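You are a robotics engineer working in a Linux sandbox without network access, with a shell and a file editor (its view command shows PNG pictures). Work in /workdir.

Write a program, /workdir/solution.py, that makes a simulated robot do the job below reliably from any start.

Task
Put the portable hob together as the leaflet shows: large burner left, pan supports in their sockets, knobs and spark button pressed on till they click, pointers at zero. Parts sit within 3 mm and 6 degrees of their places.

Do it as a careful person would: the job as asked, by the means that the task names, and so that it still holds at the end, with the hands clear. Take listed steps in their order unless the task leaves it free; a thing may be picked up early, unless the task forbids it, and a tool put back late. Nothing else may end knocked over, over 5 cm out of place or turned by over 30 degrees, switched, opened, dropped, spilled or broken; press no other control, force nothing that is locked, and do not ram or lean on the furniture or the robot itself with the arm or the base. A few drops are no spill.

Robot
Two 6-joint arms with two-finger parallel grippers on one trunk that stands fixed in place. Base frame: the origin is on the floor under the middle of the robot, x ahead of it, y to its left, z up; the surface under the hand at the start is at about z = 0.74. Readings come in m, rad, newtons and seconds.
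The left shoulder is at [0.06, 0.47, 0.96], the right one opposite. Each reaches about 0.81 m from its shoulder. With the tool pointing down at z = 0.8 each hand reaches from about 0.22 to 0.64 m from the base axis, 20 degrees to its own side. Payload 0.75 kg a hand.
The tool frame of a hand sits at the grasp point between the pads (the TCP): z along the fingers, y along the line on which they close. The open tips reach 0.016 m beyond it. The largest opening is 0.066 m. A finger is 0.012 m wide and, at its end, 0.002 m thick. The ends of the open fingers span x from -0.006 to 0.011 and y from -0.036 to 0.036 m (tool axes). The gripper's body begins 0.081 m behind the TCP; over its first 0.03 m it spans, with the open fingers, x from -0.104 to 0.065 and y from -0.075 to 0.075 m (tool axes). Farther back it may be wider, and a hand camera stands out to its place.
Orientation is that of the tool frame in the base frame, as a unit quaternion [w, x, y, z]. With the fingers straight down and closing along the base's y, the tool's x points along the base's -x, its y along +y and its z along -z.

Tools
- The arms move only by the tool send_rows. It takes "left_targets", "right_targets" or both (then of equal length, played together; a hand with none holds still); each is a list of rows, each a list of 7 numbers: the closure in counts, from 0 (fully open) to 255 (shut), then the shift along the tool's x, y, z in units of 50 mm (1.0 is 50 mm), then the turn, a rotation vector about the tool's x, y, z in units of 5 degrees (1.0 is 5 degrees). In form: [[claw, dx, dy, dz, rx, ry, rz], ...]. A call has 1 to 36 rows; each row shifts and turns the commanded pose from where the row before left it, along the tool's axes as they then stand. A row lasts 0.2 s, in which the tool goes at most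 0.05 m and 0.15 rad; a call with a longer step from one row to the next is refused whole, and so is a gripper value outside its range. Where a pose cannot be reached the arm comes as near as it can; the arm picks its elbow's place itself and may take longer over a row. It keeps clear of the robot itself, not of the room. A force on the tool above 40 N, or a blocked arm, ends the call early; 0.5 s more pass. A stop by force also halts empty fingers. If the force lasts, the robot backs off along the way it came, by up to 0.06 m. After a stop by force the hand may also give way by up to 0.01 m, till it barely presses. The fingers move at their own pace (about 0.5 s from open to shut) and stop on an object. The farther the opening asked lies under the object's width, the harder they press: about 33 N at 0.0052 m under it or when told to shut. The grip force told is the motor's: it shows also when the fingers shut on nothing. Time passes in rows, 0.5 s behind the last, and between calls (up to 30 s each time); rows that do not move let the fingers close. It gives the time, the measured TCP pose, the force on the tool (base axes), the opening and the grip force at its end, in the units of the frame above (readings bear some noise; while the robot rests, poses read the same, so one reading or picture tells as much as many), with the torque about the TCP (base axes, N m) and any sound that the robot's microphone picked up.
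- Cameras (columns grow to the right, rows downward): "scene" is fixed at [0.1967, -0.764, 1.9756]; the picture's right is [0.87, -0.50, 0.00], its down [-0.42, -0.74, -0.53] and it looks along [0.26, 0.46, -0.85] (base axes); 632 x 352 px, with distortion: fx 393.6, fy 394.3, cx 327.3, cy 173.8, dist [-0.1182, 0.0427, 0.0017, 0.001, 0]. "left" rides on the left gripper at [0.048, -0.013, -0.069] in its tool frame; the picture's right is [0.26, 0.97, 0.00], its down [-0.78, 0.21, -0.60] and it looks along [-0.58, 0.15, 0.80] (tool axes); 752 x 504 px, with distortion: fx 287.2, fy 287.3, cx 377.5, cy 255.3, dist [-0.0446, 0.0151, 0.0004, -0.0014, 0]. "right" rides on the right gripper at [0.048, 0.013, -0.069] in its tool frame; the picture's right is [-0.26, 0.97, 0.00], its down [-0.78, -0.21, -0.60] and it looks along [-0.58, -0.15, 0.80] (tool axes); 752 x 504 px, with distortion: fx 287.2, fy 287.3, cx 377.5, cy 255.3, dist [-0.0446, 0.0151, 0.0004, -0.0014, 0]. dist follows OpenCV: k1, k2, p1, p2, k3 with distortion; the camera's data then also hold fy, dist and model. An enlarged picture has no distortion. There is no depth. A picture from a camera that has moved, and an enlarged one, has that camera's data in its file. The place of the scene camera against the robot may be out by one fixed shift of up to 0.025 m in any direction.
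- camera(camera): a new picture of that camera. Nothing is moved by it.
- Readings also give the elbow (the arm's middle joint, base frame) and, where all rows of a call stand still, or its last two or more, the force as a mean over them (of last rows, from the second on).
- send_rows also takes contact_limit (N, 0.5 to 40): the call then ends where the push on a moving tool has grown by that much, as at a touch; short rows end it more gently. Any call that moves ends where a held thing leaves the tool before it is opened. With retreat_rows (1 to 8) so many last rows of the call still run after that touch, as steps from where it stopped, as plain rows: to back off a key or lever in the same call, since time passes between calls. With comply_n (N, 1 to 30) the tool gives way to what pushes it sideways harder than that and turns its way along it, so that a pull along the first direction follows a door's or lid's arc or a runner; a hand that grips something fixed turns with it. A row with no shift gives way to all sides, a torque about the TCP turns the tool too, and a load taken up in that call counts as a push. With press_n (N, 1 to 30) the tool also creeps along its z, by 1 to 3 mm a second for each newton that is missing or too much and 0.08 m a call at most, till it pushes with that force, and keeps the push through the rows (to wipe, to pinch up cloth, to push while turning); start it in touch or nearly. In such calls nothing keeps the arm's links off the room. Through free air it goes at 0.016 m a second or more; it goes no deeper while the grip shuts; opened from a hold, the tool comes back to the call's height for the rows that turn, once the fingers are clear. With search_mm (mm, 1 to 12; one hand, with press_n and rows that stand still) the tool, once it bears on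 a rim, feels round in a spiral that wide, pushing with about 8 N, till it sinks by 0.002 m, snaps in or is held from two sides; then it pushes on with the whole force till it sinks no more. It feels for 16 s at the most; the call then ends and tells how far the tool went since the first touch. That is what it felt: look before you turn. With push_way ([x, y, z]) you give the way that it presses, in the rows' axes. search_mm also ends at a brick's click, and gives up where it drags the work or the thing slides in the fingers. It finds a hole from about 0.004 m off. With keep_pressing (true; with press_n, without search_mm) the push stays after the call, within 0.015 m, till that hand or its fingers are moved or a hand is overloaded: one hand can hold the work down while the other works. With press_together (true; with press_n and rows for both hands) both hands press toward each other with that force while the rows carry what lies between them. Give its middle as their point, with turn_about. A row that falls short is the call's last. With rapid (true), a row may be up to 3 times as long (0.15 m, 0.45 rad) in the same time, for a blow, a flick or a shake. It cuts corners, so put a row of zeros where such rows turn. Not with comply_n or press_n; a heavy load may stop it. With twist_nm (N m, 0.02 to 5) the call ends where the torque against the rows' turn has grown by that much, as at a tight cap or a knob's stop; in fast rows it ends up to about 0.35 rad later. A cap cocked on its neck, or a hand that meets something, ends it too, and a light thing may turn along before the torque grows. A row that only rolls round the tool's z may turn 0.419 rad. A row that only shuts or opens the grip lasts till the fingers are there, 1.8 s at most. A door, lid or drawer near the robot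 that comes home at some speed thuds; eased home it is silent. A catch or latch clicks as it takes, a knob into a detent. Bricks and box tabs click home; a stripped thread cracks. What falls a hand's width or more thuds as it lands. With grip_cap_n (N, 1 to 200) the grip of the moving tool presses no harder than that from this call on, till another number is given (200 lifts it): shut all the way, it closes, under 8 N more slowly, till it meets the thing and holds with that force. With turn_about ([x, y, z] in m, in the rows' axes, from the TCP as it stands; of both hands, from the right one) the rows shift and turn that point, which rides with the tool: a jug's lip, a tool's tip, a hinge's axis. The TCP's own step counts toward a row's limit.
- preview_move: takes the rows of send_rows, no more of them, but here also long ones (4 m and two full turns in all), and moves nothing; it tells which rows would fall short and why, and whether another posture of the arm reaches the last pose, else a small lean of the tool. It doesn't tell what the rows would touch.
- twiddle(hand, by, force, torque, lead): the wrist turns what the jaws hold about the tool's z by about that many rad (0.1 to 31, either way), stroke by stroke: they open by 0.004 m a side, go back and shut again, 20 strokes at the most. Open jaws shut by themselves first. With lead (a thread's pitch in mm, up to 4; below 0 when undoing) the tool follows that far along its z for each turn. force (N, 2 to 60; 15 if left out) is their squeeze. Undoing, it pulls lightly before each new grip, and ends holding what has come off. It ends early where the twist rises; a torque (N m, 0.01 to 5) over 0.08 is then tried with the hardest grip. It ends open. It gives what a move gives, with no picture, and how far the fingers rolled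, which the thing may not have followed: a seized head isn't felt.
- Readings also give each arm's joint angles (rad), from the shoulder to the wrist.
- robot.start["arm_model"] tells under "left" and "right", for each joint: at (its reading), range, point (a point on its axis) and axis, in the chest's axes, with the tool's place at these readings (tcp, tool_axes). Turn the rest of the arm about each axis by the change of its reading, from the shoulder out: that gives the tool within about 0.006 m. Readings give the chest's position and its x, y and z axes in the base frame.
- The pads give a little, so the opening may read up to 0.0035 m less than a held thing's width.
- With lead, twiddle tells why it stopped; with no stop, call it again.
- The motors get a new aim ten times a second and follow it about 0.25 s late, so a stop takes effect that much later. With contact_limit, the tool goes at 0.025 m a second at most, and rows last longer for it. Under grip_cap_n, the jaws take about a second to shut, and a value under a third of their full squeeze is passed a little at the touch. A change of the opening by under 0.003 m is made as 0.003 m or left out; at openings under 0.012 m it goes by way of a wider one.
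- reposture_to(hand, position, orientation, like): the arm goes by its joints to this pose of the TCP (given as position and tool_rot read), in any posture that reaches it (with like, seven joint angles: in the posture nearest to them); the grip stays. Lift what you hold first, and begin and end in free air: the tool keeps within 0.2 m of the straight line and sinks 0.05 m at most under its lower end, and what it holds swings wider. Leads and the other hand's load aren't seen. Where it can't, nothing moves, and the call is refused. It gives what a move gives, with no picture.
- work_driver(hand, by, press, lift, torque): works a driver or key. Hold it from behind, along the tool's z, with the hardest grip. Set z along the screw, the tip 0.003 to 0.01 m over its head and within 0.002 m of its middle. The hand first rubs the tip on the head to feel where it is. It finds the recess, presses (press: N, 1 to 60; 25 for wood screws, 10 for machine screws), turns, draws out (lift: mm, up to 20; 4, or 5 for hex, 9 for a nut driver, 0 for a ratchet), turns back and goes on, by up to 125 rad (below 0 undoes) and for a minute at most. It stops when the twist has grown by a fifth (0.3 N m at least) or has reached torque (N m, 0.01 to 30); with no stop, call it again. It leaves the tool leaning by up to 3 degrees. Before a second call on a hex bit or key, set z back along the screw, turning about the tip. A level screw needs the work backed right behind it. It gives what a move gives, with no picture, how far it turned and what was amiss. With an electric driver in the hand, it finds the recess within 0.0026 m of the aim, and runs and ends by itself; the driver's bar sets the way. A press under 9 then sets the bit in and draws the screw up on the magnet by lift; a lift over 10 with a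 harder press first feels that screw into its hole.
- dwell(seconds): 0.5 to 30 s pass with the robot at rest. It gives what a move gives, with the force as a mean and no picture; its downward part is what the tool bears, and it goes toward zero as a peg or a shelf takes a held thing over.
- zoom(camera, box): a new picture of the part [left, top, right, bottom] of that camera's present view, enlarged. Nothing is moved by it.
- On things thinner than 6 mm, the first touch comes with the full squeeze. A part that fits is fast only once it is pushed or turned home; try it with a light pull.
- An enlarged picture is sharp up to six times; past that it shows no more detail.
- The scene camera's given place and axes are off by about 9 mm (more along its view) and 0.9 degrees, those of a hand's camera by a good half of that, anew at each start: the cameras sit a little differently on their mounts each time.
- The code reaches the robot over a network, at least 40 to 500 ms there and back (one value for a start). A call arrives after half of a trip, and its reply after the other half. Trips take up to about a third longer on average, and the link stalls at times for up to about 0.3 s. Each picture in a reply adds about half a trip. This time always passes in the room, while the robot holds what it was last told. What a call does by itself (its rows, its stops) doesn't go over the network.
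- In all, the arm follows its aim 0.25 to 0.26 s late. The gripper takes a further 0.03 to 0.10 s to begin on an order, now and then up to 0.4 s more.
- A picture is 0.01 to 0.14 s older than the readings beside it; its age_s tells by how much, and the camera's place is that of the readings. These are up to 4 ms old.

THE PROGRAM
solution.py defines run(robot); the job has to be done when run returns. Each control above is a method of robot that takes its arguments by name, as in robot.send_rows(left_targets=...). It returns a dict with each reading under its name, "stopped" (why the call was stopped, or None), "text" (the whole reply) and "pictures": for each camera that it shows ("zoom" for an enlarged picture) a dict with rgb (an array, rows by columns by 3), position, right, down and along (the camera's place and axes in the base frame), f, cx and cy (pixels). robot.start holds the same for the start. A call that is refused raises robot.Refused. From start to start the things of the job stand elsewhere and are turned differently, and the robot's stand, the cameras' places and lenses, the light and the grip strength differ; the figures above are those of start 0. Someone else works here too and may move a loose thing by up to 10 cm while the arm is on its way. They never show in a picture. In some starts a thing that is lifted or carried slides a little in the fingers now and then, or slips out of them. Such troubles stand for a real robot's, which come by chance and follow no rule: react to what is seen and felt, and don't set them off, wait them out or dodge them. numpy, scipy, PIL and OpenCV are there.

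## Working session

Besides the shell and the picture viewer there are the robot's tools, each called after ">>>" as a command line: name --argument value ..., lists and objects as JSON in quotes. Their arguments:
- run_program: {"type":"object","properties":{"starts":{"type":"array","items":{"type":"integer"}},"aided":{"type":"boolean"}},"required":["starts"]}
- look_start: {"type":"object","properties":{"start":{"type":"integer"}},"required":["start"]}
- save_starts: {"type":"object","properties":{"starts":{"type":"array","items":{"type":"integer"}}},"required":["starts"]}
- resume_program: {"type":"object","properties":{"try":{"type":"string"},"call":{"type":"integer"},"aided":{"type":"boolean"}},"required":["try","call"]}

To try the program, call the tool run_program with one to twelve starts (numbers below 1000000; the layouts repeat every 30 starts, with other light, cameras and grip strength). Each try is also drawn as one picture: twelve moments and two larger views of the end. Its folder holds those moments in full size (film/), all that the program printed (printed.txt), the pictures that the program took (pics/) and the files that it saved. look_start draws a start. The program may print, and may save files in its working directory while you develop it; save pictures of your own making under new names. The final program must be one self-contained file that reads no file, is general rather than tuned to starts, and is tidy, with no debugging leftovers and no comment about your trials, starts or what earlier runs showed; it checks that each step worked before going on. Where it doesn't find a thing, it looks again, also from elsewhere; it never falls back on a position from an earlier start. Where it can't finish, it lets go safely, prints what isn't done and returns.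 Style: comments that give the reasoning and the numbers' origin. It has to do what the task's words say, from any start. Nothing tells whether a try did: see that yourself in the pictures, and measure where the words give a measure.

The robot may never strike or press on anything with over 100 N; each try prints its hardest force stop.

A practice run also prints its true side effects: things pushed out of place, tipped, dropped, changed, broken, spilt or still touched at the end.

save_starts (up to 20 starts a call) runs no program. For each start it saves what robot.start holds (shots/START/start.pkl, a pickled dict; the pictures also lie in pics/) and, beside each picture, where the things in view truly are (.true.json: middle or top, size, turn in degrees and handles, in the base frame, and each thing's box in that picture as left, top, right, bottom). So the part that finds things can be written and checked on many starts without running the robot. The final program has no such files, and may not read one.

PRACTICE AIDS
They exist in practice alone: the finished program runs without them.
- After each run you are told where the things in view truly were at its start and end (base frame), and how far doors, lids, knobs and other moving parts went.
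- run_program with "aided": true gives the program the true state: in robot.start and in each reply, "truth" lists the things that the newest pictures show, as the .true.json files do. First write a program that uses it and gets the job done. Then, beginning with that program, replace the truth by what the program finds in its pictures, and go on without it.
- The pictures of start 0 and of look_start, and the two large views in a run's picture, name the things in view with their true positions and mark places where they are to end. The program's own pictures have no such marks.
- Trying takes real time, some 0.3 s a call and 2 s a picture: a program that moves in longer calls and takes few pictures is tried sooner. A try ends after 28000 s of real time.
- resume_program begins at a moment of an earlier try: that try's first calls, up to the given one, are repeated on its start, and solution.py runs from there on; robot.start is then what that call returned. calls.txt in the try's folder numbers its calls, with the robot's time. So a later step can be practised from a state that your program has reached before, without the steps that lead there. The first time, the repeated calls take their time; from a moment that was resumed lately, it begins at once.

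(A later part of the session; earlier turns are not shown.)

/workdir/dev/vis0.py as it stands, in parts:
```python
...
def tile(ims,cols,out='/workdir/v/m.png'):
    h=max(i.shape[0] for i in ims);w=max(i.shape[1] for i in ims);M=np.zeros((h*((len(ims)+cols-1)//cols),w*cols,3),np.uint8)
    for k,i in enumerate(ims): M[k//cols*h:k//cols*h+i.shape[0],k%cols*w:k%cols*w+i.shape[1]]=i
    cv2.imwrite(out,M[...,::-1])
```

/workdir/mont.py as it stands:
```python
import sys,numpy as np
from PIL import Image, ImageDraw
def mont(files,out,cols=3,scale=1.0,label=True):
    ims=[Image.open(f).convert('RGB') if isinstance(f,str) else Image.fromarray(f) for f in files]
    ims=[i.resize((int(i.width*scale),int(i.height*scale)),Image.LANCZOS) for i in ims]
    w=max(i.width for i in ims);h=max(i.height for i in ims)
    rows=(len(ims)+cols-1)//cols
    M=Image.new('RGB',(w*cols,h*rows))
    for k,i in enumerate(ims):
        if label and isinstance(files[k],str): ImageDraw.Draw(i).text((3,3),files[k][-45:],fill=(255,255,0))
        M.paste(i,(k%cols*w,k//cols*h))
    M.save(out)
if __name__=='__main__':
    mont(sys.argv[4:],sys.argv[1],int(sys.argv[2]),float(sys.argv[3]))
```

View /workdir/start0/pics/000_scene.png

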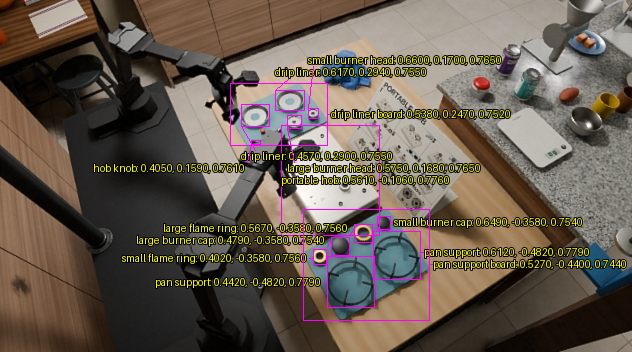

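View /workdir/start0/pics/000_left.png

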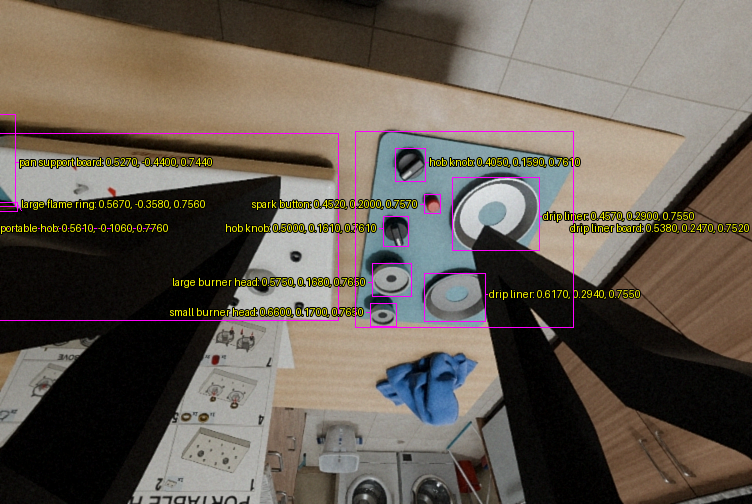

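View /workdir/start0/pics/000_right.png

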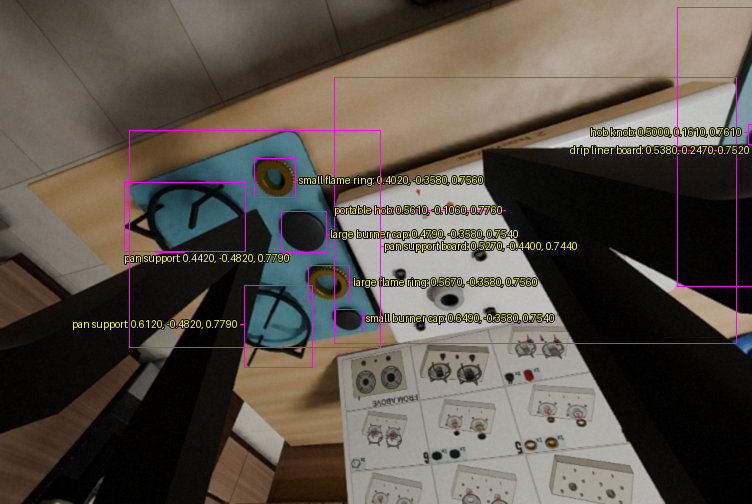

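```bash
cd /workdir && cat ba.py ba2.py cal.py geo.py; tail -45 solution.py; cat runs/008_start0/log.txt; ls runs/008_start0 runs/008_start0/pics; cat shots/0/pics/000_left.true.json | head -c 2500
```

```text
import sys; sys.path.insert(0,'dev')
from vis0 import *
import itertools
L=[e for f in ('005','006') for e in pickle.load(open(f'runs/{f}_start0/log.pkl','rb')) if e['kind']=='pic' and e['box'] is None and e['tag']!='claw']
Rh=rv([0,0,np.radians(3)]);ph=np.array([0.561,-0.106,0.793])
F=[]
for sy in(1,-1):
    for a in(1,-1):
        for b in (1,-1): F.append(('d',[0.03+a*.048,sy*.095+b*.048,0.004]))
    F+=[('d',[-.06,sy*.095,0]),('r',[-.09,sy*.095+.027,0]),('r',[-.115,sy*.095,0])]
FX=np.array([f[1] for f in F]);FK=np.array([f[0] for f in F])
views=[]
for i,e in enumerate(L):
    c=Cam(e['pic']); R0=Rh.T@c.R;p0=Rh.T@(c.p-ph); c.R,c.p=R0,p0
    B=hobblobs(c.rgb)
    if len(B)<4: continue
    U=np.array([b[1] for b in B]);K=np.array([b[0] for b in B]); rays=c.rayc(U); rays/=np.linalg.norm(rays,axis=1)[:,None]
    best=(0,None)
    D=(FX-p0)@R0; dist=np.linalg.norm(D,axis=1); D/=dist[:,None]
    pairs=[(a,b) for a in range(len(F)) for b in range(len(B)) if FK[a]==K[b] and D[a]@rays[b]>np.cos(0.2)]
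    for (a,b),(a2,b2) in itertools.combinations(pairs,2):
        if a==a2 or b==b2: continue
        Q=Rot.align_vectors(rays[[b,b2]],D[[a,a2]])[0]
        if Q.magnitude()>0.2: continue
        A=np.arccos(np.clip(Q.apply(D)@rays.T,-1,1))+(FK[:,None]!=K[None])
        sc=np.maximum(0,1-(A.min(1)/0.04)**2).sum()
        if sc>best[0]: best=(sc,[(m,A[m].argmin()) for m in range(len(F)) if A[m].min()<0.04])
    if best[1] is None or len(best[1])<4: continue
    m=np.array(best[1])
    views.append(dict(c=c,m=m,U=U[m[:,1]],e=e,i=i))
def pose(v,x): return rv(x[:3])@v['c'].R, v['c'].p+x[3:6]
def geo(g):
    X=[]
    for sy in(1,-1):
        for a in(1,-1):
            for b in (1,-1): X.append([0.03+a*g[0],sy*.095+b*g[0],g[1]])
        X+=[[g[2],sy*g[7]+g[8],0],[g[3],sy*g[7]+g[4],0],[g[5],sy*g[7]+g[6],0]]
    return np.array(X)
def res(x):
    X=geo(x[:9]);r=[]
    for k,v in enumerate(views):
        y=x[9+6*k:15+6*k];R,p=pose(v,y); r+=[(v['c'].proj(X[v['m'][:,0]],R,p)-v['U']).ravel(),y[:3]/0.1,y[3:]/0.02]
    return np.concatenate(r)
x=np.r_[.048,.004,-.06,-.09,.027,-.115,0,.095,0,np.zeros(6*len(views))]
s=least_squares(res,x,loss='soft_l1',x_scale=0.01);x=s.x
print(x[:9]*1e3)
for k,v in enumerate(views):
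    y=x[9+6*k:15+6*k];R,p=pose(v,y); v['R'],v['p']=R,p
    print(v['i'],v['e']['h'],len(v['m']),np.degrees(y[:3]),y[3:]*1e3,np.abs(v['c'].proj(geo(x)[v['m'][:,0]],R,p)-v['U']).max().round(1))
pickle.dump(views,open('views.pkl','wb'))
# rectified views of the marks
ims=[]
for v in views:
    if v['i'] in (9,10,11) or v['i']>36:
        for sy in (1,-1):
            gx,gy=np.meshgrid(np.linspace(-.045,-.125,401),np.linspace(.045,-.015,301),indexing='ij')
            u=v['c'].proj(np.stack([gx,gy+sy*.095,0*gx],-1),v['R'],v['p']).astype(np.float32)
            im=cv2.remap(v['c'].rgb,u[...,0],u[...,1],cv2.INTER_CUBIC)
            if (im.mean(2)>80).mean()>0.85: ims.append(im)
cv2.imwrite('v/m.png',np.hstack(ims[:5])[...,::-1])
import sys; sys.path.insert(0,'dev')
from vis0 import *
views=[v for v in pickle.load(open('views.pkl','rb')) if v['i'] not in (18,31,32,40,41,14)]
k=90/95
for v in views: v['p']=(v['p']-[0.03,0,0])*k
names='s rs hs kx ky ktop kmid kbot kw sx sy stop smid sbot sw zx zy za zb rh hh f cx cy'.split()
g0=dict(s=48.08,rs=7.5,hs=7,kx=0,ky=27.7+.9,ktop=-108.5,kmid=-119.5,kbot=-123.5,kw=4.5,sx=0,sy=1.6,stop=-138.5,smid=-144,sbot=-146.5,sw=2.5,zx=-89.6,zy=.9,za=6.2,zb=4.2,rh=11.5,hh=16,f=0,cx=0,cy=0)
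def model(g,p):
    g={n:x*1e-3 for n,x in zip(names,g)};X=[];N=[];T=[]
    for sy in (1,-1):
        for a in(1,-1):
            for b in(1,-1):
                c=np.array([a*g['s'],sy*.09+b*g['s'],0]); x,n=circle(c,g['rs'],24); far=(n@(p-c))<0
                x[far,2]=g['hs']; X.append(x);N.append(n);T+=[0]*24
        for y,t,m,bo,w in(('ky','ktop','kmid','kbot','kw'),('sy','stop','smid','sbot','sw')):
            y=sy*.09+g[y]; x,n=polygon([[g[t],y],[g[m],y+g[w]],[g[bo],y],[g[m],y-g[w]]],4);X.append(x);N.append(n);T+=[1]*16
        a=np.arange(20)*np.pi/10; e=2/2.6
        X.append(np.c_[g['zx']+g['za']*np.sign(np.cos(a))*np.abs(np.cos(a))**e,sy*.09+g['zy']+g['zb']*np.sign(np.sin(a))*np.abs(np.sin(a))**e,0*a])
        n=np.c_[np.sign(np.cos(a))*np.abs(np.cos(a))**(2-e)/g['za'],np.sign(np.sin(a))*np.abs(np.sin(a))**(2-e)/g['zb'],0*a];N.append(n/np.linalg.norm(n,axis=1)[:,None]);T+=[2]*20
    return np.vstack(X),np.vstack(N),np.array(T)
g=np.array([g0[n] for n in names],float)
def setcam(c,g): c.f=np.array([287.2,287.3])+g[-3]; c.c=np.array([377.5,255.3])+g[-2:]
for it,reach in enumerate((4,3,2,2,2)):
    H=np.zeros((len(g),)*2);b=np.zeros(len(g));keep=[]
    for v in views:
        c=v['c'];setcam(c,g);img=c.rgb[...,1].astype(np.float32)
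        X,N,T=model(g,v['p']);u,n=imnormals(c,X,N,v['R'],v['p']);off,st,lo,hi=search(img,u,n,reach,1)
        ok=(st>8)&(hi>90)&(((X-v['p'])@v['R'][:,2])>0.02); m=u+n*off[:,None]; p0=v['p'].copy()
        def res(x):
            setcam(c,x[6:]); return ((c.proj(model(x[6:],p0)[0][ok],rv(x[:3])@v['R'],v['p']+x[3:6])-m[ok])*n[ok]).sum(1)
        x=np.r_[np.zeros(6),g];r=res(x);J=np.stack([(res(x+1e-6*e)-r)/1e-6 for e in np.eye(len(x))],1);w=1/(1+(r/(0.25*reach))**2)
        A=J.T@(J*w[:,None]);y=J.T@(w*r);Ai=np.linalg.inv(A[:6,:6]+np.eye(6))
        H+=A[6:,6:]-A[6:,:6]@Ai@A[:6,6:];b+=y[6:]-A[6:,:6]@Ai@y[:6];keep.append((Ai,A[:6,6:],y[:6]));v['n']=ok.sum();v['mad']=np.median(np.abs(r));v['cov']=Ai*0.09;v['m2']=m[ok]
    pri=np.ones(len(g))*0.01
    if it<2: pri[-3:]=1e6
    dg=-np.linalg.solve(H+np.diag(pri),b);g+=dg
    for v,(Ai,B,y) in zip(views,keep):
        d=-Ai@(y+B@dg);v['R']=rv(d[:3])@v['R'];v['p']=v['p']+d[3:]
print({n:round(float(x),2) for n,x in zip(names,g)})
print([(v['i'],int(v['n']),round(float(v['mad']),2)) for v in views])
pickle.dump(views,open('views2.pkl','wb'))
import sys; sys.path.insert(0,'dev')
from vis0 import *
views=pickle.load(open('views2.pkl','rb')); st=pickle.load(open('shots/0/start.pkl','rb'))
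Rh=rv([0,0,np.radians(3)]);ph=np.array([0.561,-0.106,0.795])+Rh@[0.030,0,0]
for h in ('right','left'):
    K=Kin(st,h); V=[v for v in views if v['e']['h']==h]
    for v in V:
        r=v['e']['r'];p=np.array(r[h+'_position']);R=q2R(r[h+'_tool_rot']);c=Cam(v['e']['pic'])
        v['q']=np.array(r[h+'_joint angles'])[J6];v['Mp']=R.T@(c.p-p);v['MR']=R.T@c.R; v['cp'],v['cR']=c.p,c.R
        v['tp']=ph+Rh@v['p'];v['tR']=Rh@v['R']
    Mp=np.mean([v['Mp'] for v in V],0);MR=Rot.from_matrix([v['MR'] for v in V]).mean().as_matrix()
    print(h,Mp*1e3,np.std([v['Mp'] for v in V],0)*1e3,np.degrees(np.std([lg(v['MR']@MR.T) for v in V],0)))
    for v in V: 
        v['q'],_=K.ik(v['cp']-v['cR']@MR.T@Mp,v['cR']@MR.T,v['q'])
        tp=v['tp']-v['tR']@MR.T@Mp; q,_=K.ik(tp,v['tR']@MR.T,v['q']);p,R,J=K.fk(v['q'])
        print('%2d'%v['i'],'q',v['q'],'dq deg',np.degrees(q-v['q']).round(1),'dTCP',((tp-p)*1e3).round(1),'sd',np.sqrt(np.diag(v['cov'])[3:].sum()).round(4)*1e3)
    def res(x,show=False):
        out=[]
        for v in V:
            p,R,J=K.fk(v['q']); tau=-J[2]
            p,R,J=K.fk(v['q']+x[:6]+x[12:18]*tau)
            cp=p+R@(Mp+x[6:9])+x[18:21];cR=R@rv(x[9:12])@MR
            d=np.r_[lg(Rh.T@cR@v['R'].T),Rh.T@(cp-v['tp'])]
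            C=v['cov']+np.diag([0.002]*3+[0.0005]*3)**2
            out.append(np.linalg.solve(np.linalg.cholesky(C),d))
            if show: print(v['i'],np.degrees(d[:3]),d[3:]*1e3)
        return np.r_[np.concatenate(out),x[:6]/0.1,x[6:9]/0.004,x[9:12]/0.008,x[12:18]/0.05,x[18:21]/0.003]
    s=least_squares(res,np.zeros(21),x_scale=0.01);x=s.x
    pickle.dump((x,Mp,MR),open(f'cal0_{h}.pkl','wb'))
    print('off',np.degrees(x[:6]),'mount',x[6:9]*1e3,np.degrees(x[9:12]),'sag',np.degrees(x[12:18]),'base',x[18:]*1e3,s.cost);res(x,True)
import sys,glob; sys.path.insert(0,'dev')
from vis0 import *
A=[e for e in pickle.load(open(sorted(glob.glob('runs/*'))[-1]+'/log.pkl','rb')) if e['kind']=='pic']
st=pickle.load(open('shots/0/start.pkl','rb'));K=Kin(st,'left');x,Mp,MR=pickle.load(open('cal0_left.pkl','rb'))
ims=[]
for e,ax in zip(A[:5],(1,0,0,1,0)):
    c=truecam(e);q=np.array(e['r']['left_joint angles'])[J6];p,R,J=K.fk(q);p,R,J=K.fk(q+x[:6]-x[12:18]*J[2]);p=p+x[18:21]
    print(R.T@(c.p-p)*1e3)
    ims.append(rectify(c,p,R[:,2],R[:,ax],(-170,30),(-115,115),3,10))
tile(ims,3)
import numpy as np
from scipy.spatial.transform import Rotation as Rot
def rv(v): return Rot.from_rotvec(v).as_matrix()
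def lg(R): return Rot.from_matrix(R).as_rotvec()
def q2R(q): return Rot.from_quat([q[1],q[2],q[3],q[0]]).as_matrix()
J6=[0,1,3,4,5,6]
class Kin:
    def __init__(s,start,h):
        m=start['arm_model'][h]; c=np.array(start['chest position'])
        s.at=np.array(m['at'])[J6]; s.pt=np.array(m['point'])[J6]+[0,0,0.96]; s.ax=np.array(m['axis'])[J6]; s.ax/=np.linalg.norm(s.ax,axis=1)[:,None]
        s.lim=np.array(m['range'])[J6]; s.tcp=np.array(m['tcp'])+[0,0,0.96]; s.R0=Rot.from_matrix(np.array(m['tool_axes']).T).as_matrix()
    def fk(s,q):
        R=np.eye(3);t=np.zeros(3);A=[];P=[]
        for i in range(6):
            A.append(R@s.ax[i]);P.append(R@s.pt[i]+t)
            Ri=rv(s.ax[i]*(q[i]-s.at[i])); t=t+R@(s.pt[i]-Ri@s.pt[i]); R=R@Ri
        p=R@s.tcp+t; A=np.array(A);P=np.array(P)
        return p,R@s.R0,np.vstack([np.cross(A,p-P).T,A.T])
    def ik(s,p,R,q):
        q=np.array(q,float)
        for _ in range(50):
            pp,RR,J=s.fk(q); e=np.r_[p-pp,lg(R@RR.T)]
            if np.abs(e).max()<1e-7: break
            dq=np.linalg.solve(J.T@J+1e-6*np.eye(6),J.T@e); q+=dq/max(1,np.abs(dq).max()/0.3)
        return q,np.abs(e).max()
import sys,io
def run(robot):
    L,R=Arm(robot,'left'),Arm(robot,'right')
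    sys.stdout=open('log.txt','w')
    try:
        L.go([0.35,0.35,1.0],hold=3)
        R.go([0.45,-0.2,1.1],orient(30,20,-100))
        R.go([0.47,-0.14,1.13],orient(35,35,-165),hold=3)
        L.go([0.45,0.15,0.95],orient(-45,45,0))
        L.go([0.58,-0.1,0.93],orient(-47,85,0),hold=3); R.pic('g'); LOG[-1]['r']=LOG[-2]['r']
        L.go([0.58,-0.1,0.93],orient(-47,85,90),hold=3); R.pic('g'); LOG[-1]['r']=LOG[-2]['r']
        L.claw=255;L.go(L.cp,hold=5); R.pic('g'); LOG[-1]['r']=LOG[-2]['r']
        L.claw=0;L.go([0.58,-0.1,0.93],orient(-47,85,165),hold=3); R.pic('g'); LOG[-1]['r']=LOG[-2]['r']
        L.go([0.58,-0.1,0.93],orient(-47,85,0))
        L.go([0.58,-0.1,0.93],orient(-47,85,-90),hold=3); R.pic('g'); LOG[-1]['r']=LOG[-2]['r']
        L.go([0.45,0.15,0.95],orient(-45,45,0));L.go([0.35,0.35,1.0],orient(-20,0,0))
        R.go([0.55,-0.12,0.85],orient(35,35,-165),hold=3)
        for c in (0,60,120,180,255):
            R.claw=c;R.go(R.cp,hold=5);R.pic('f');R.pic('fz',box=[220,80,580,320])
    finally: save()
left t 3.0 cmd [0.35 0.35 1.  ] err mm [ 0.3 -1.4 -1.5] deg [-0.5  0.7  0.1] F [ 4.4 -1.9  0.7] q [ 0.394 -0.108  0.     1.902  0.003  1.37   0.389]  
right t 7.4 cmd [ 0.45 -0.2   1.1 ] err mm [-1.6 -0.5 -4.3] deg [-0.8  0.6 -0.1] F [-1.5 -1.5 -2.3] q [ 0.623  0.173  0.     1.267 -0.042  1.37  -1.642]  
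right t 10.8 cmd [ 0.47 -0.14  1.13] err mm [-1.1 -1.1 -0.5] deg [-0.1  0.4  0.1] F [-3.2 -2.5 -1.6] q [ 0.695  0.192  0.     1.21  -0.051  1.136 -2.791]  
left t 13.3 cmd [0.45 0.15 0.95] err mm [-5.1  3.4  0.4] deg [0.1 0.4 0. ] F [-3.8  2.7  0.4] q [ 0.648  0.147  0.     1.969  0.382  0.272 -0.464]  
left t 16.4 cmd [ 0.58 -0.1   0.93] err mm [-5.1 19.4  0.5] deg [ 0.8  3.9 -0.7] F [-5.8  7.6  1.9] q [ 0.813  0.972  0.     1.012  3.051  0.267 -3.018]  ['left hand out of reach, approached as far as the arm can: row 10 (row 10: joint 4, 6 at its end (1 is at the shoulder); short by 0.019 m and 0.052 rad)']
left t 17.3 cmd [ 0.58 -0.1   0.93] err mm [-5.  19.3  0.6] deg [-60.1  69.3   9.9] F [-5.2  8.   1.9] q [ 0.813  0.972  0.     1.011  3.051  0.267 -3.018]  ['left hand out of reach, approached as far as the arm can: row 1 (row 1: joint 4, 6 at its end (1 is at the shoulder); short by 0.001 m and 0.105 rad)']
left t 19.5 cmd [ 0.58 -0.1   0.93] err mm [-4.6 19.4  0.7] deg [-60.8  69.7  10.1] F [-4.4  5.6  2.3] q [ 0.813  0.974  0.     1.009  3.065  0.267 -3.018]  
left t 20.4 cmd [ 0.58 -0.1   0.93] err mm [-4.6 19.2  0.4] deg [-112.6  123.    19.2] F [-4.4  5.6  2.4] q [ 0.813  0.974  0.     1.009  3.063  0.269 -3.018]  ['left hand out of reach, approached as far as the arm can: row 1 (row 1: joint 4, 6 at its end (1 is at the shoulder); short by 0.0 m and 0.122 rad)']
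left t 25.9 cmd [ 0.58 -0.1   0.93] err mm [-5.3 18.4  0.9] deg [-110.6  121.2   18.4] F [0.1 1.6 1.4] q [ 0.815  0.976  0.     1.007  3.063  0.274 -0.187]  
left t 29.9 cmd [ 0.58 -0.1   0.93] err mm [-6.5 17.4 -0.3] deg [-110.   121.4   18.7] F [-4.1  4.   1. ] q [0.815 0.976 0.    1.007 3.037 0.271 1.405]  
left t 31.1 cmd [0.45 0.15 0.95] err mm [ 117.  -226.4  -36.9] deg [ 48.9 -88.8 -51.4] F [ 7.3 -7.7 -3.1] q [0.815 0.974 0.    1.077 3.047 0.337 1.344]  ['left hand out of reach, approached as far as the arm can: row 1 (row 1: joint 4 at its end (1 is at the shoulder); short by 0.011 m and 0.07 rad)']
left t 31.8 cmd [0.35 0.35 1.  ] err mm [ 216.5 -422.7  -83.8] deg [  33.7  -94.9 -106.8] F [ 7.3 -8.4 -5. ] q [0.812 0.958 0.    1.101 3.061 0.356 1.34 ]  ['left hand out of reach, approached as far as the arm can: row 1 (row 1: joint 4 at its end (1 is at the shoulder); short by 0.023 m and 0.105 rad)']
right t 35.0 cmd [ 0.55 -0.12  0.85] err mm [-2.7 -0.5 -0.1] deg [-0.3  0.6  0.3] F [-3.6 -3.6  1.6] q [ 0.625  0.641  0.     1.454 -0.012  0.445 -2.861]  
right t 36.8 cmd [ 0.55 -0.12  0.85] err mm [-2.4 -0.3  0.1] deg [-0.3  0.5  0.3] F [-4.9 -3.2  1.5] q [ 0.623  0.642  0.     1.454 -0.012  0.445 -2.861]  
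right t 39.0 cmd [ 0.55 -0.12  0.85] err mm [-2.   0.5  0.3] deg [-0.1  0.4  0.2] F [-2.4 -1.9  1.3] q [ 0.623  0.642  0.     1.452 -0.005  0.442 -2.866]  
right t 41.1 cmd [ 0.55 -0.12  0.85] err mm [-1.6  0.3  0.5] deg [-0.1  0.4  0.3] F [-5.2 -3.2  0.6] q [ 0.623  0.642  0.     1.45  -0.003  0.443 -2.871]  
right t 43.1 cmd [ 0.55 -0.12  0.85] err mm [-1.1 -0.6  0.5] deg [-0.2  0.4 -0.1] F [-4.2 -2.8  0.4] q [ 0.623  0.644  0.     1.45  -0.016  0.445 -2.855]  
right t 45.3 cmd [ 0.55 -0.12  0.85] err mm [-1.  -0.5  0.4] deg [-0.2  0.4 -0.1] F [-2.8 -3.3  0.7] q [ 0.623  0.644  0.     1.449 -0.016  0.445 -2.855]  
runs/008_start0:
calls.txt
film
film.png
log.pkl
log.txt
pics
printed.txt
solution.py

runs/008_start0/pics:
000_left.json
000_left.png
000_right.json
000_right.png
000_scene.json
000_scene.png
008_right.json
008_right.png
010_right.json
010_right.png
013_right.json
013_right.png
015_right.json
015_right.png
019_right.json
019_right.png
026_right.json
026_right.png
027_zoom.json
027_zoom.png
029_right.json
029_right.png
030_zoom.json
030_zoom.png
032_right.json
032_right.png
033_zoom.json
033_zoom.png
036_right.json
036_right.png
037_zoom.json
037_zoom.png
039_right.json
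039_right.png
040_zoom.json
040_zoom.png
{"time_s": 0.0, "things": [{"name": "portable hob", "centre": [0.561, -0.106, 0.776], "size": [0.37, 0.258, 0.073], "yaw": -87.0, "tilt": 0, "foot_top_z": [0.74, 0.813], "box": [-10, 133, 338, 320]}, {"name": "drip liner", "centre": [0.457, 0.29, 0.755], "size": [0.116, 0.113, 0.014], "yaw": -89.0, "tilt": 0, "foot_top_z": [0.748, 0.762], "box": [452, 177, 539, 250]}, {"name": "large burner head", "centre": [0.575, 0.168, 0.765], "size": [0.058, 0.058, 0.033], "yaw": -89.0, "tilt": 0, "foot_top_z": [0.749, 0.782], "box": [372, 263, 411, 296]}, {"name": "large flame ring", "centre": [0.567, -0.358, 0.756], "size": [0.058, 0.058, 0.016], "yaw": -90.0, "tilt": 0, "foot_top_z": [0.748, 0.764], "box": [-9, 202, 17, 211]}, {"name": "large burner cap", "centre": [0.479, -0.358, 0.754], "size": [0.058, 0.058, 0.013], "yaw": -90.0, "tilt": 0, "foot_top_z": [0.748, 0.761]}, {"name": "pan support", "centre": [0.442, -0.482, 0.779], "size": [0.142, 0.142, 0.062], "yaw": -90.0, "tilt": 0, "foot_top_z": [0.748, 0.81]}, {"name": "drip liner", "centre": [0.617, 0.294, 0.755], "size": [0.116, 0.113, 0.014], "yaw": -89.0, "tilt": 0, "foot_top_z": [0.748, 0.762], "box": [424, 273, 485, 321]}, {"name": "small burner head", "centre": [0.66, 0.17, 0.765], "size": [0.044, 0.044, 0.033], "yaw": -89.0, "tilt": 0, "foot_top_z": [0.749, 0.782], "box": [370, 303, 396, 326]}, {"name": "small flame ring", "centre": [0.402, -0.358, 0.756], "size": [0.044, 0.044, 0.016], "yaw": -90.0, "tilt": 0, "foot_top_z": [0.748, 0.764]}, {"name": "small burner cap", "centre": [0.649, -0.358, 0.754], "size": [0.044, 0.044, 0.013], "yaw": -90.0, "tilt": 0, "foot_top_z": [0.748, 0.761]}, {"name": "pan support", "centre": [0.612, -0.482, 0.779], "size": [0.142, 0.142, 0.062], "yaw":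 -90.0, "tilt": 0, "foot_top_z": [0.748, 0.81]}, {"name": "hob knob", "centre": [0.5, 0.161, 0.761], "size": [0.036, 0.034, 0.027], "yaw": -64.0, "tilt": 0, "foot_top_z": [0.748, 0.775], "box": [383, 216, 408, 246]}, {"name": "hob knob", "centre": [0.405, 0.159, 0.761], "size": [0.036, 0.034, 0.027], "yaw": -129.0, "tilt": 0, "foot_top_z": [0.748, 0.775], "box": [395, 148, 425, 181]}, {"name": "spark button", "centre": [0.452, 0.2, 0.757], "size": [0.018, 0.018, 0.018], "yaw": -179.0, "tilt": 0, "foot_top_z": [0.748, 0.766], "box": [424, 194, 440, 213]}, {"name": "drip liner board", "centre": [0.538, 0.247, 0.752], "size": [0.25, 0.335, 0.024], "yaw": -89.0, "tilt": 0, "foot_top_z": [0.74, 0.764], "box": [355, 131, 573, 327]}
```

```bash
cd /workdir && P=runs/008_start0/pics; python mont.py v/m.png 2 1 $P/026_right.png $P/027_zoom.png $P/032_right.png $P/033_zoom.png $P/039_right.png $P/040_zoom.png; ls runs/004_start13/pics runs/006_start0/pics | grep png | tr '\n' ' '
```

```text
000_left.png 000_right.png 000_scene.png 001_zoom.png 002_zoom.png 003_zoom.png 004_zoom.png 005_zoom.png 006_zoom.png 007_zoom.png 008_right.png 000_left.png 000_right.png 000_scene.png 004_right.png 005_zoom.png 006_zoom.png 008_right.png 009_zoom.png 011_right.png 012_zoom.png 016_right.png 017_zoom.png 018_zoom.png 021_right.png 022_zoom.png 023_zoom.png 026_right.png 027_zoom.png 031_right.png 032_zoom.png 035_right.png 036_zoom.png 038_right.png 039_zoom.png 041_right.png 042_zoom.png 045_right.png 046_zoom.png 050_left.png 051_zoom.png 053_zoom.png 055_left.png 056_zoom.png 060_left.png 061_zoom.png 062_zoom.png 066_left.png 067_zoom.png 069_left.png 070_zoom.png 072_left.png 073_zoom.png 076_left.png 077_zoom.png 
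```

View /workdir/v/m.png

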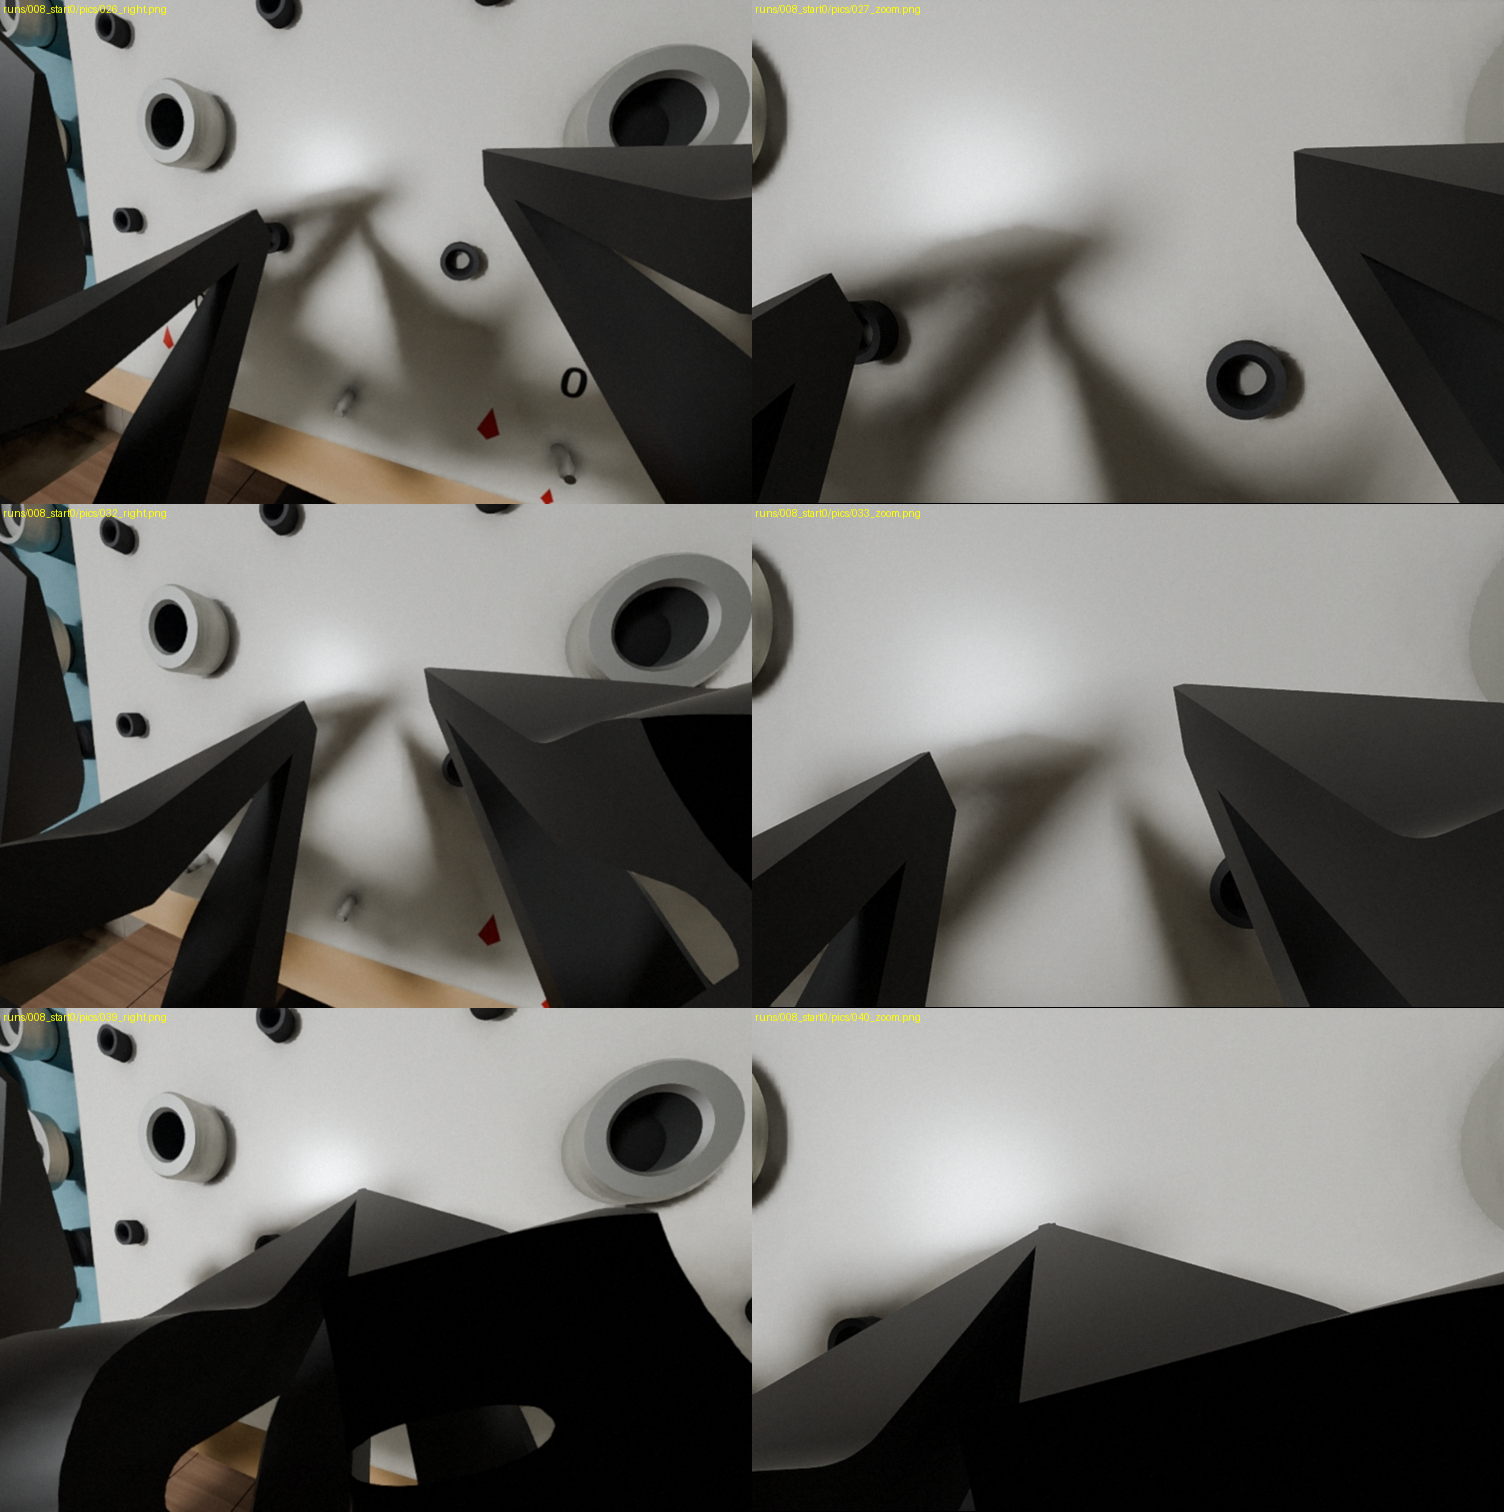

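```bash
cd /workdir && cat > t.py <<'E'
import pickle,json,glob,numpy as np
np.set_printoptions(precision=4,suppress=True,linewidth=200)
st=pickle.load(open('shots/0/start.pkl','rb'))
for h in ('left','right'):
    for k,v in st['arm_model'][h].items(): print(h,k,v)
print([k for k in st])
for s in range(30):
    T={}
    for f in glob.glob(f'shots/{s}/pics/*.true.json'):
        for t in json.load(open(f))['things']: T[(t['name'],tuple(t['centre']))]=t
    def g(n): return sorted([(round(t['centre'][0]*1e3),round(t['centre'][1]*1e3)) for (m,c),t in T.items() if m==n])
    print(s,*[str(g(n)).replace(' ','').replace('[','').replace(']','') for n in ('portable hob','drip liner','large burner head','small burner head','hob knob','spark button','large flame ring','small flame ring','large burner cap','small burner cap','pan support')],sep='|')
E
python t.py
```

```text
left at [0.92293, 0.3632, 0.0, 1.17356, 0.0, 1.62176, 0.91787]
left range [[-3.05433, 3.05433], [-1.81514, 1.22173], [0.0, 0.0], [0.03491, 3.10669], [-3.05433, 3.05433], [-1.8326, 2.19911], [-3.05433, 3.05433]]
left point [[0.06, 0.47, -0.048], [0.06, 0.47, 0.0], [0.06, 0.47, 0.0], [0.1579, 0.3406, 0.2593], [0.2785, 0.1813, 0.2661], [0.3389, 0.1016, 0.2695], [0.3378, 0.103, 0.1648]]
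left axis [[0.0, 0.0, -1.0], [0.7974, 0.6035, 0.0], [0.0, 0.0, 0.0], [0.7974, 0.6035, 0.0], [-0.6032, 0.7969, -0.034], [0.7974, 0.6035, 0.0], [0.0102, -0.0135, 0.9999]]
left slides [False, False, False, False, False, False, False]
left tcp [0.3369, 0.1043, 0.0698]
left tool_axes [[-0.9999, 0.0042, 0.0095], [0.0043, 0.9999, 0.0134], [-0.0094, 0.0135, -0.9999]]
right at [0.7196, 0.1686, 0.0, 1.50151, -0.00017, 1.48493, 0.71524]
right range [[-3.05433, 3.05433], [-1.81514, 1.22173], [0.0, 0.0], [0.03491, 3.10669], [-3.05433, 3.05433], [-1.8326, 2.19911], [-3.05433, 3.05433]]
right point [[0.06, -0.47, -0.0481], [0.06, -0.47, 0.0], [0.06, -0.47, 0.0], [0.142, -0.3981, 0.2857], [0.2917, -0.267, 0.2659], [0.3665, -0.2014, 0.256], [0.3655, -0.2023, 0.1513]]
right axis [[0.0, 0.0, 1.0], [-0.6591, 0.7521, 0.0], [0.0, 0.0, 0.0], [-0.6591, 0.7521, 0.0], [0.7483, 0.6558, -0.0992], [-0.6591, 0.7521, -0.0001], [-0.01, -0.009, -0.9999]]
right slides [False, False, False, False, False, False, False]
right tcp [0.3646, -0.2032, 0.0563]
right tool_axes [[-1.0, -0.0036, 0.0093], [-0.0037, 1.0, -0.0089], [-0.0093, -0.0089, -0.9999]]
['stopped', 'text', 'time_s', 'left_position', 'left_tool_rot', 'left_ft_force', 'left_ft_torque', 'left_width', 'left_grasp_force', 'left_joint angles', 'left_elbow', 'right_position', 'right_tool_rot', 'right_ft_force', 'right_ft_torque', 'right_width', 'right_grasp_force', 'right_joint angles', 'right_elbow', 'chest position', 'chest axes', 'pictures', 'arm_model']
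0|(561,-106)|(457,290),(617,294)|(575,168)|(660,170)|(405,159),(500,161)|(452,200)|(567,-358)|(402,-358)|(479,-358)|(649,-358)|(442,-482),(612,-482)
1|(526,-106)|(468,318),(628,319)|(584,194)|(669,195)|(414,188),(509,189)|(461,228)|(567,-358)|(402,-358)|(479,-358)|(649,-358)|(442,-482),(612,-482)
2|(558,-109)|(459,292),(619,302)|(582,175)|(667,180)|(412,159),(507,165)|(457,202)|(567,-358)|(402,-358)|(479,-358)|(649,-358)|(442,-482),(612,-482)
3|(572,-106)|(472,307),(632,314)|(593,187)|(678,192)|(424,174),(518,179)|(469,216)|(567,-358)|(402,-358)|(479,-358)|(649,-358)|(442,-482),(612,-482)
4|(542,-109)|(455,279),(613,304)|(588,173)|(672,187)|(421,142),(515,157)|(462,189)|(567,-358)|(402,-358)|(479,-358)|(649,-358)|(442,-482),(612,-482)
5|(561,-110)|(481,301),(641,285)|(584,165)|(668,157)|(414,177),(509,167)|(465,212)|(568,-360)|(403,-358)|(480,-359)|(650,-361)|(441,-483),(611,-485)
6|(558,-103)|(468,304),(626,282)|(565,164)|(649,153)|(395,182),(490,169)|(448,216)|(567,-358)|(402,-358)|(479,-358)|(649,-358)|(442,-482),(612,-482)
7|(520,-106)|(478,318),(638,315)|(590,191)|(675,189)|(420,189),(515,187)|(469,228)|(553,-362)|(388,-356)|(465,-359)|(635,-364)|(424,-482),(594,-487)
8|(566,-105)|(472,287),(632,284)|(585,160)|(670,159)|(415,158),(510,156)|(463,197)|(544,-359)|(380,-366)|(457,-363)|(626,-355)|(425,-488),(595,-481)
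9|(572,-111)|(454,282),(614,291)|(576,164)|(661,169)|(407,149),(501,155)|(452,192)|(567,-358)|(402,-358)|(479,-358)|(649,-358)|(442,-482),(612,-482)
10|(547,-105)|(449,292),(609,292)|(565,167)|(650,167)|(395,162),(490,162)|(442,202)|(564,-354)|(399,-354)|(476,-354)|(646,-355)|(439,-478),(609,-479)
11|(554,-102)|(475,327),(634,303)|(571,186)|(655,173)|(402,206),(496,192)|(455,239)|(570,-351)|(405,-347)|(482,-349)|(652,-353)|(442,-472),(612,-476)
12|(547,-105)|(484,303),(644,297)|(594,174)|(679,170)|(424,175),(519,172)|(473,214)|(567,-358)|(402,-358)|(479,-358)|(649,-358)|(442,-482),(612,-482)
13|(501,-152)|(434,258),(593,250)|(542,128)|(627,123)|(372,131),(467,126)|(422,169)|(517,-408)|(352,-408)|(429,-408)|(599,-408)|(392,-532),(562,-532)
14|(547,-105)|(465,276),(624,293)|(592,164)|(677,173)|(424,141),(518,151)|(467,186)|(577,-358)|(412,-363)|(489,-361)|(659,-355)|(457,-486),(627,-480)
15|(530,-99)|(493,323),(652,305)|(594,186)|(678,177)|(424,200),(518,189)|(476,234)|(564,-359)|(399,-355)|(476,-357)|(646,-360)|(437,-480),(607,-483)
16|(544,-103)|(464,300),(624,294)|(574,171)|(659,168)|(404,171),(499,168)|(453,210)|(567,-358)|(402,-358)|(479,-358)|(649,-358)|(442,-482),(612,-482)
17|(540,-106)|(467,316),(627,304)|(573,183)|(657,177)|(403,191),(497,184)|(453,227)|(581,-361)|(416,-361)|(493,-361)|(663,-361)|(456,-485),(626,-485)
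18|(567,-108)|(476,326),(635,308)|(577,189)|(661,179)|(407,203),(502,192)|(459,237)|(567,-358)|(402,-358)|(479,-358)|(649,-358)|(442,-482),(612,-482)
19|(542,-110)|(450,269),(610,281)|(574,153)|(659,160)|(405,136),(500,143)|(450,179)|(567,-358)|(402,-358)|(479,-358)|(649,-358)|(442,-482),(612,-482)
20|(566,-110)|(446,280),(605,267)|(550,146)|(635,139)|(380,155),(475,147)|(431,191)|(567,-358)|(402,-358)|(479,-358)|(649,-358)|(442,-482),(612,-482)
21|(514,-104)|(464,318),(621,287)|(554,173)|(637,157)|(386,201),(479,183)|(440,231)|(567,-358)|(402,-358)|(479,-358)|(649,-358)|(442,-482),(612,-482)
22|(555,-107)|(460,280),(620,283)|(577,157)|(662,158)|(407,149),(502,151)|(454,190)|(567,-358)|(402,-358)|(479,-358)|(649,-358)|(442,-482),(612,-482)
23|(547,-105)|(467,314),(626,296)|(568,177)|(652,167)|(398,190),(492,180)|(450,225)|(567,-358)|(402,-358)|(479,-358)|(649,-358)|(442,-482),(612,-482)
24|(547,-105)|(457,298),(615,325)|(591,194)|(675,208)|(424,161),(518,177)|(464,208)|(573,-356)|(408,-360)|(485,-358)|(655,-354)|(451,-483),(621,-479)
25|(547,-105)|(467,285),(627,291)|(587,164)|(672,167)|(417,154),(512,157)|(463,195)|(549,-358)|(384,-363)|(461,-361)|(631,-356)|(428,-486),(598,-481)
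26|(547,-105)|(452,295),(608,329)|(591,197)|(674,215)|(426,156),(519,176)|(464,205)|(582,-365)|(417,-358)|(494,-361)|(664,-369)|(451,-483),(621,-491)
27|(565,-105)|(448,281),(606,303)|(578,173)|(663,184)|(411,145),(505,158)|(452,191)|(567,-358)|(402,-358)|(479,-358)|(649,-358)|(442,-482),(612,-482)
28|(537,-101)|(481,287),(641,278)|(589,156)|(674,151)|(419,161),(513,155)|(468,198)|(563,-355)|(398,-361)|(475,-358)|(645,-353)|(442,-483),(612,-478)
29|(535,-99)|(460,292),(620,283)|(569,161)|(654,157)|(399,164),(494,160)|(448,202)|(571,-359)|(406,-355)|(483,-357)|(653,-360)|(444,-480),(614,-484)
```

```bash
cd /workdir && cat > t.py <<'E'
import sys; sys.path.insert(0,'dev')
from vis0 import *
A=[e for e in pickle.load(open('runs/008_start0/log.pkl','rb')) if e['kind']=='pic' and e['tag'] in('f','fz')]
ims=[]
for e in A:
    print(e['tag'],e['r']['right_width'],{k:v for k,v in e['pic'].items() if k!='rgb'})
    if e['tag']=='f':
        im=(255*(e['pic']['rgb']/255.)**0.45).astype(np.uint8)
        for x in range(0,752,50): cv2.putText(im,str(x),(x,12),0,0.35,(255,0,0)); im[::5,x]=(255,0,0)
        for y in range(0,504,50): cv2.putText(im,str(y),(0,y),0,0.35,(255,0,0)); im[y,::5]=(255,0,0)
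        ims.append(im)
tile(ims[:4],2)
E
python t.py
```

```text
f 0.0659 {'position': array([ 0.56, -0.14,  0.93]), 'right': array([ 0.16, -0.95, -0.28]), 'down': array([-0.98, -0.2 ,  0.1 ]), 'along': array([-0.15,  0.26, -0.95]), 'f': 287.2, 'cx': 377.5, 'cy': 255.3, 'fy': 287.3, 'dist': array([-0.04,  0.02,  0.  , -0.  ,  0.  ]), 'model': 'radial', 'age_s': 0.029}
fz 0.0659 {'position': array([ 0.56, -0.14,  0.93]), 'right': array([ 0.16, -0.95, -0.28]), 'down': array([-0.98, -0.2 ,  0.1 ]), 'along': array([-0.15,  0.26, -0.95]), 'f': 583.2, 'cx': 326.7, 'cy': 368.3, 'age_s': 0.029}
f 0.05 {'position': array([ 0.56, -0.14,  0.93]), 'right': array([ 0.17, -0.94, -0.29]), 'down': array([-0.97, -0.2 ,  0.1 ]), 'along': array([-0.15,  0.26, -0.95]), 'f': 287.2, 'cx': 377.5, 'cy': 255.3, 'fy': 287.3, 'dist': array([-0.04,  0.02,  0.  , -0.  ,  0.  ]), 'model': 'radial', 'age_s': 0.035}
fz 0.05 {'position': array([ 0.56, -0.14,  0.93]), 'right': array([ 0.17, -0.94, -0.29]), 'down': array([-0.97, -0.2 ,  0.1 ]), 'along': array([-0.15,  0.26, -0.95]), 'f': 583.2, 'cx': 326.7, 'cy': 368.3, 'age_s': 0.035}
f 0.035 {'position': array([ 0.56, -0.14,  0.93]), 'right': array([ 0.17, -0.94, -0.28]), 'down': array([-0.97, -0.2 ,  0.1 ]), 'along': array([-0.15,  0.26, -0.95]), 'f': 287.2, 'cx': 377.5, 'cy': 255.3, 'fy': 287.3, 'dist': array([-0.04,  0.02,  0.  , -0.  ,  0.  ]), 'model': 'radial', 'age_s': 0.018}
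fz 0.035 {'position': array([ 0.56, -0.14,  0.93]), 'right': array([ 0.17, -0.94, -0.28]), 'down': array([-0.97, -0.2 ,  0.1 ]), 'along': array([-0.15,  0.26, -0.95]), 'f': 583.2, 'cx': 326.7, 'cy': 368.3, 'age_s': 0.018}
f 0.019 {'position': array([ 0.56, -0.14,  0.93]), 'right': array([ 0.16, -0.95, -0.28]), 'down': array([-0.98, -0.19,  0.1 ]), 'along': array([-0.15,  0.26, -0.95]), 'f': 287.2, 'cx': 377.5, 'cy': 255.3, 'fy': 287.3, 'dist': array([-0.04,  0.02,  0.  , -0.  ,  0.  ]), 'model': 'radial', 'age_s': 0.034}
fz 0.019 {'position': array([ 0.56, -0.14,  0.93]), 'right': array([ 0.16, -0.95, -0.28]), 'down': array([-0.98, -0.19,  0.1 ]), 'along': array([-0.15,  0.26, -0.95]), 'f': 583.2, 'cx': 326.7, 'cy': 368.3, 'age_s': 0.044}
f 0.0 {'position': array([ 0.56, -0.14,  0.93]), 'right': array([ 0.16, -0.95, -0.28]), 'down': array([-0.98, -0.19,  0.1 ]), 'along': array([-0.15,  0.26, -0.95]), 'f': 287.2, 'cx': 377.5, 'cy': 255.3, 'fy': 287.3, 'dist': array([-0.04,  0.02,  0.  , -0.  ,  0.  ]), 'model': 'radial', 'age_s': 0.017}
fz 0.0 {'position': array([ 0.56, -0.14,  0.93]), 'right': array([ 0.16, -0.95, -0.28]), 'down': array([-0.98, -0.19,  0.1 ]), 'along': array([-0.15,  0.26, -0.95]), 'f': 583.2, 'cx': 326.7, 'cy': 368.3, 'age_s': 0.017}
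```

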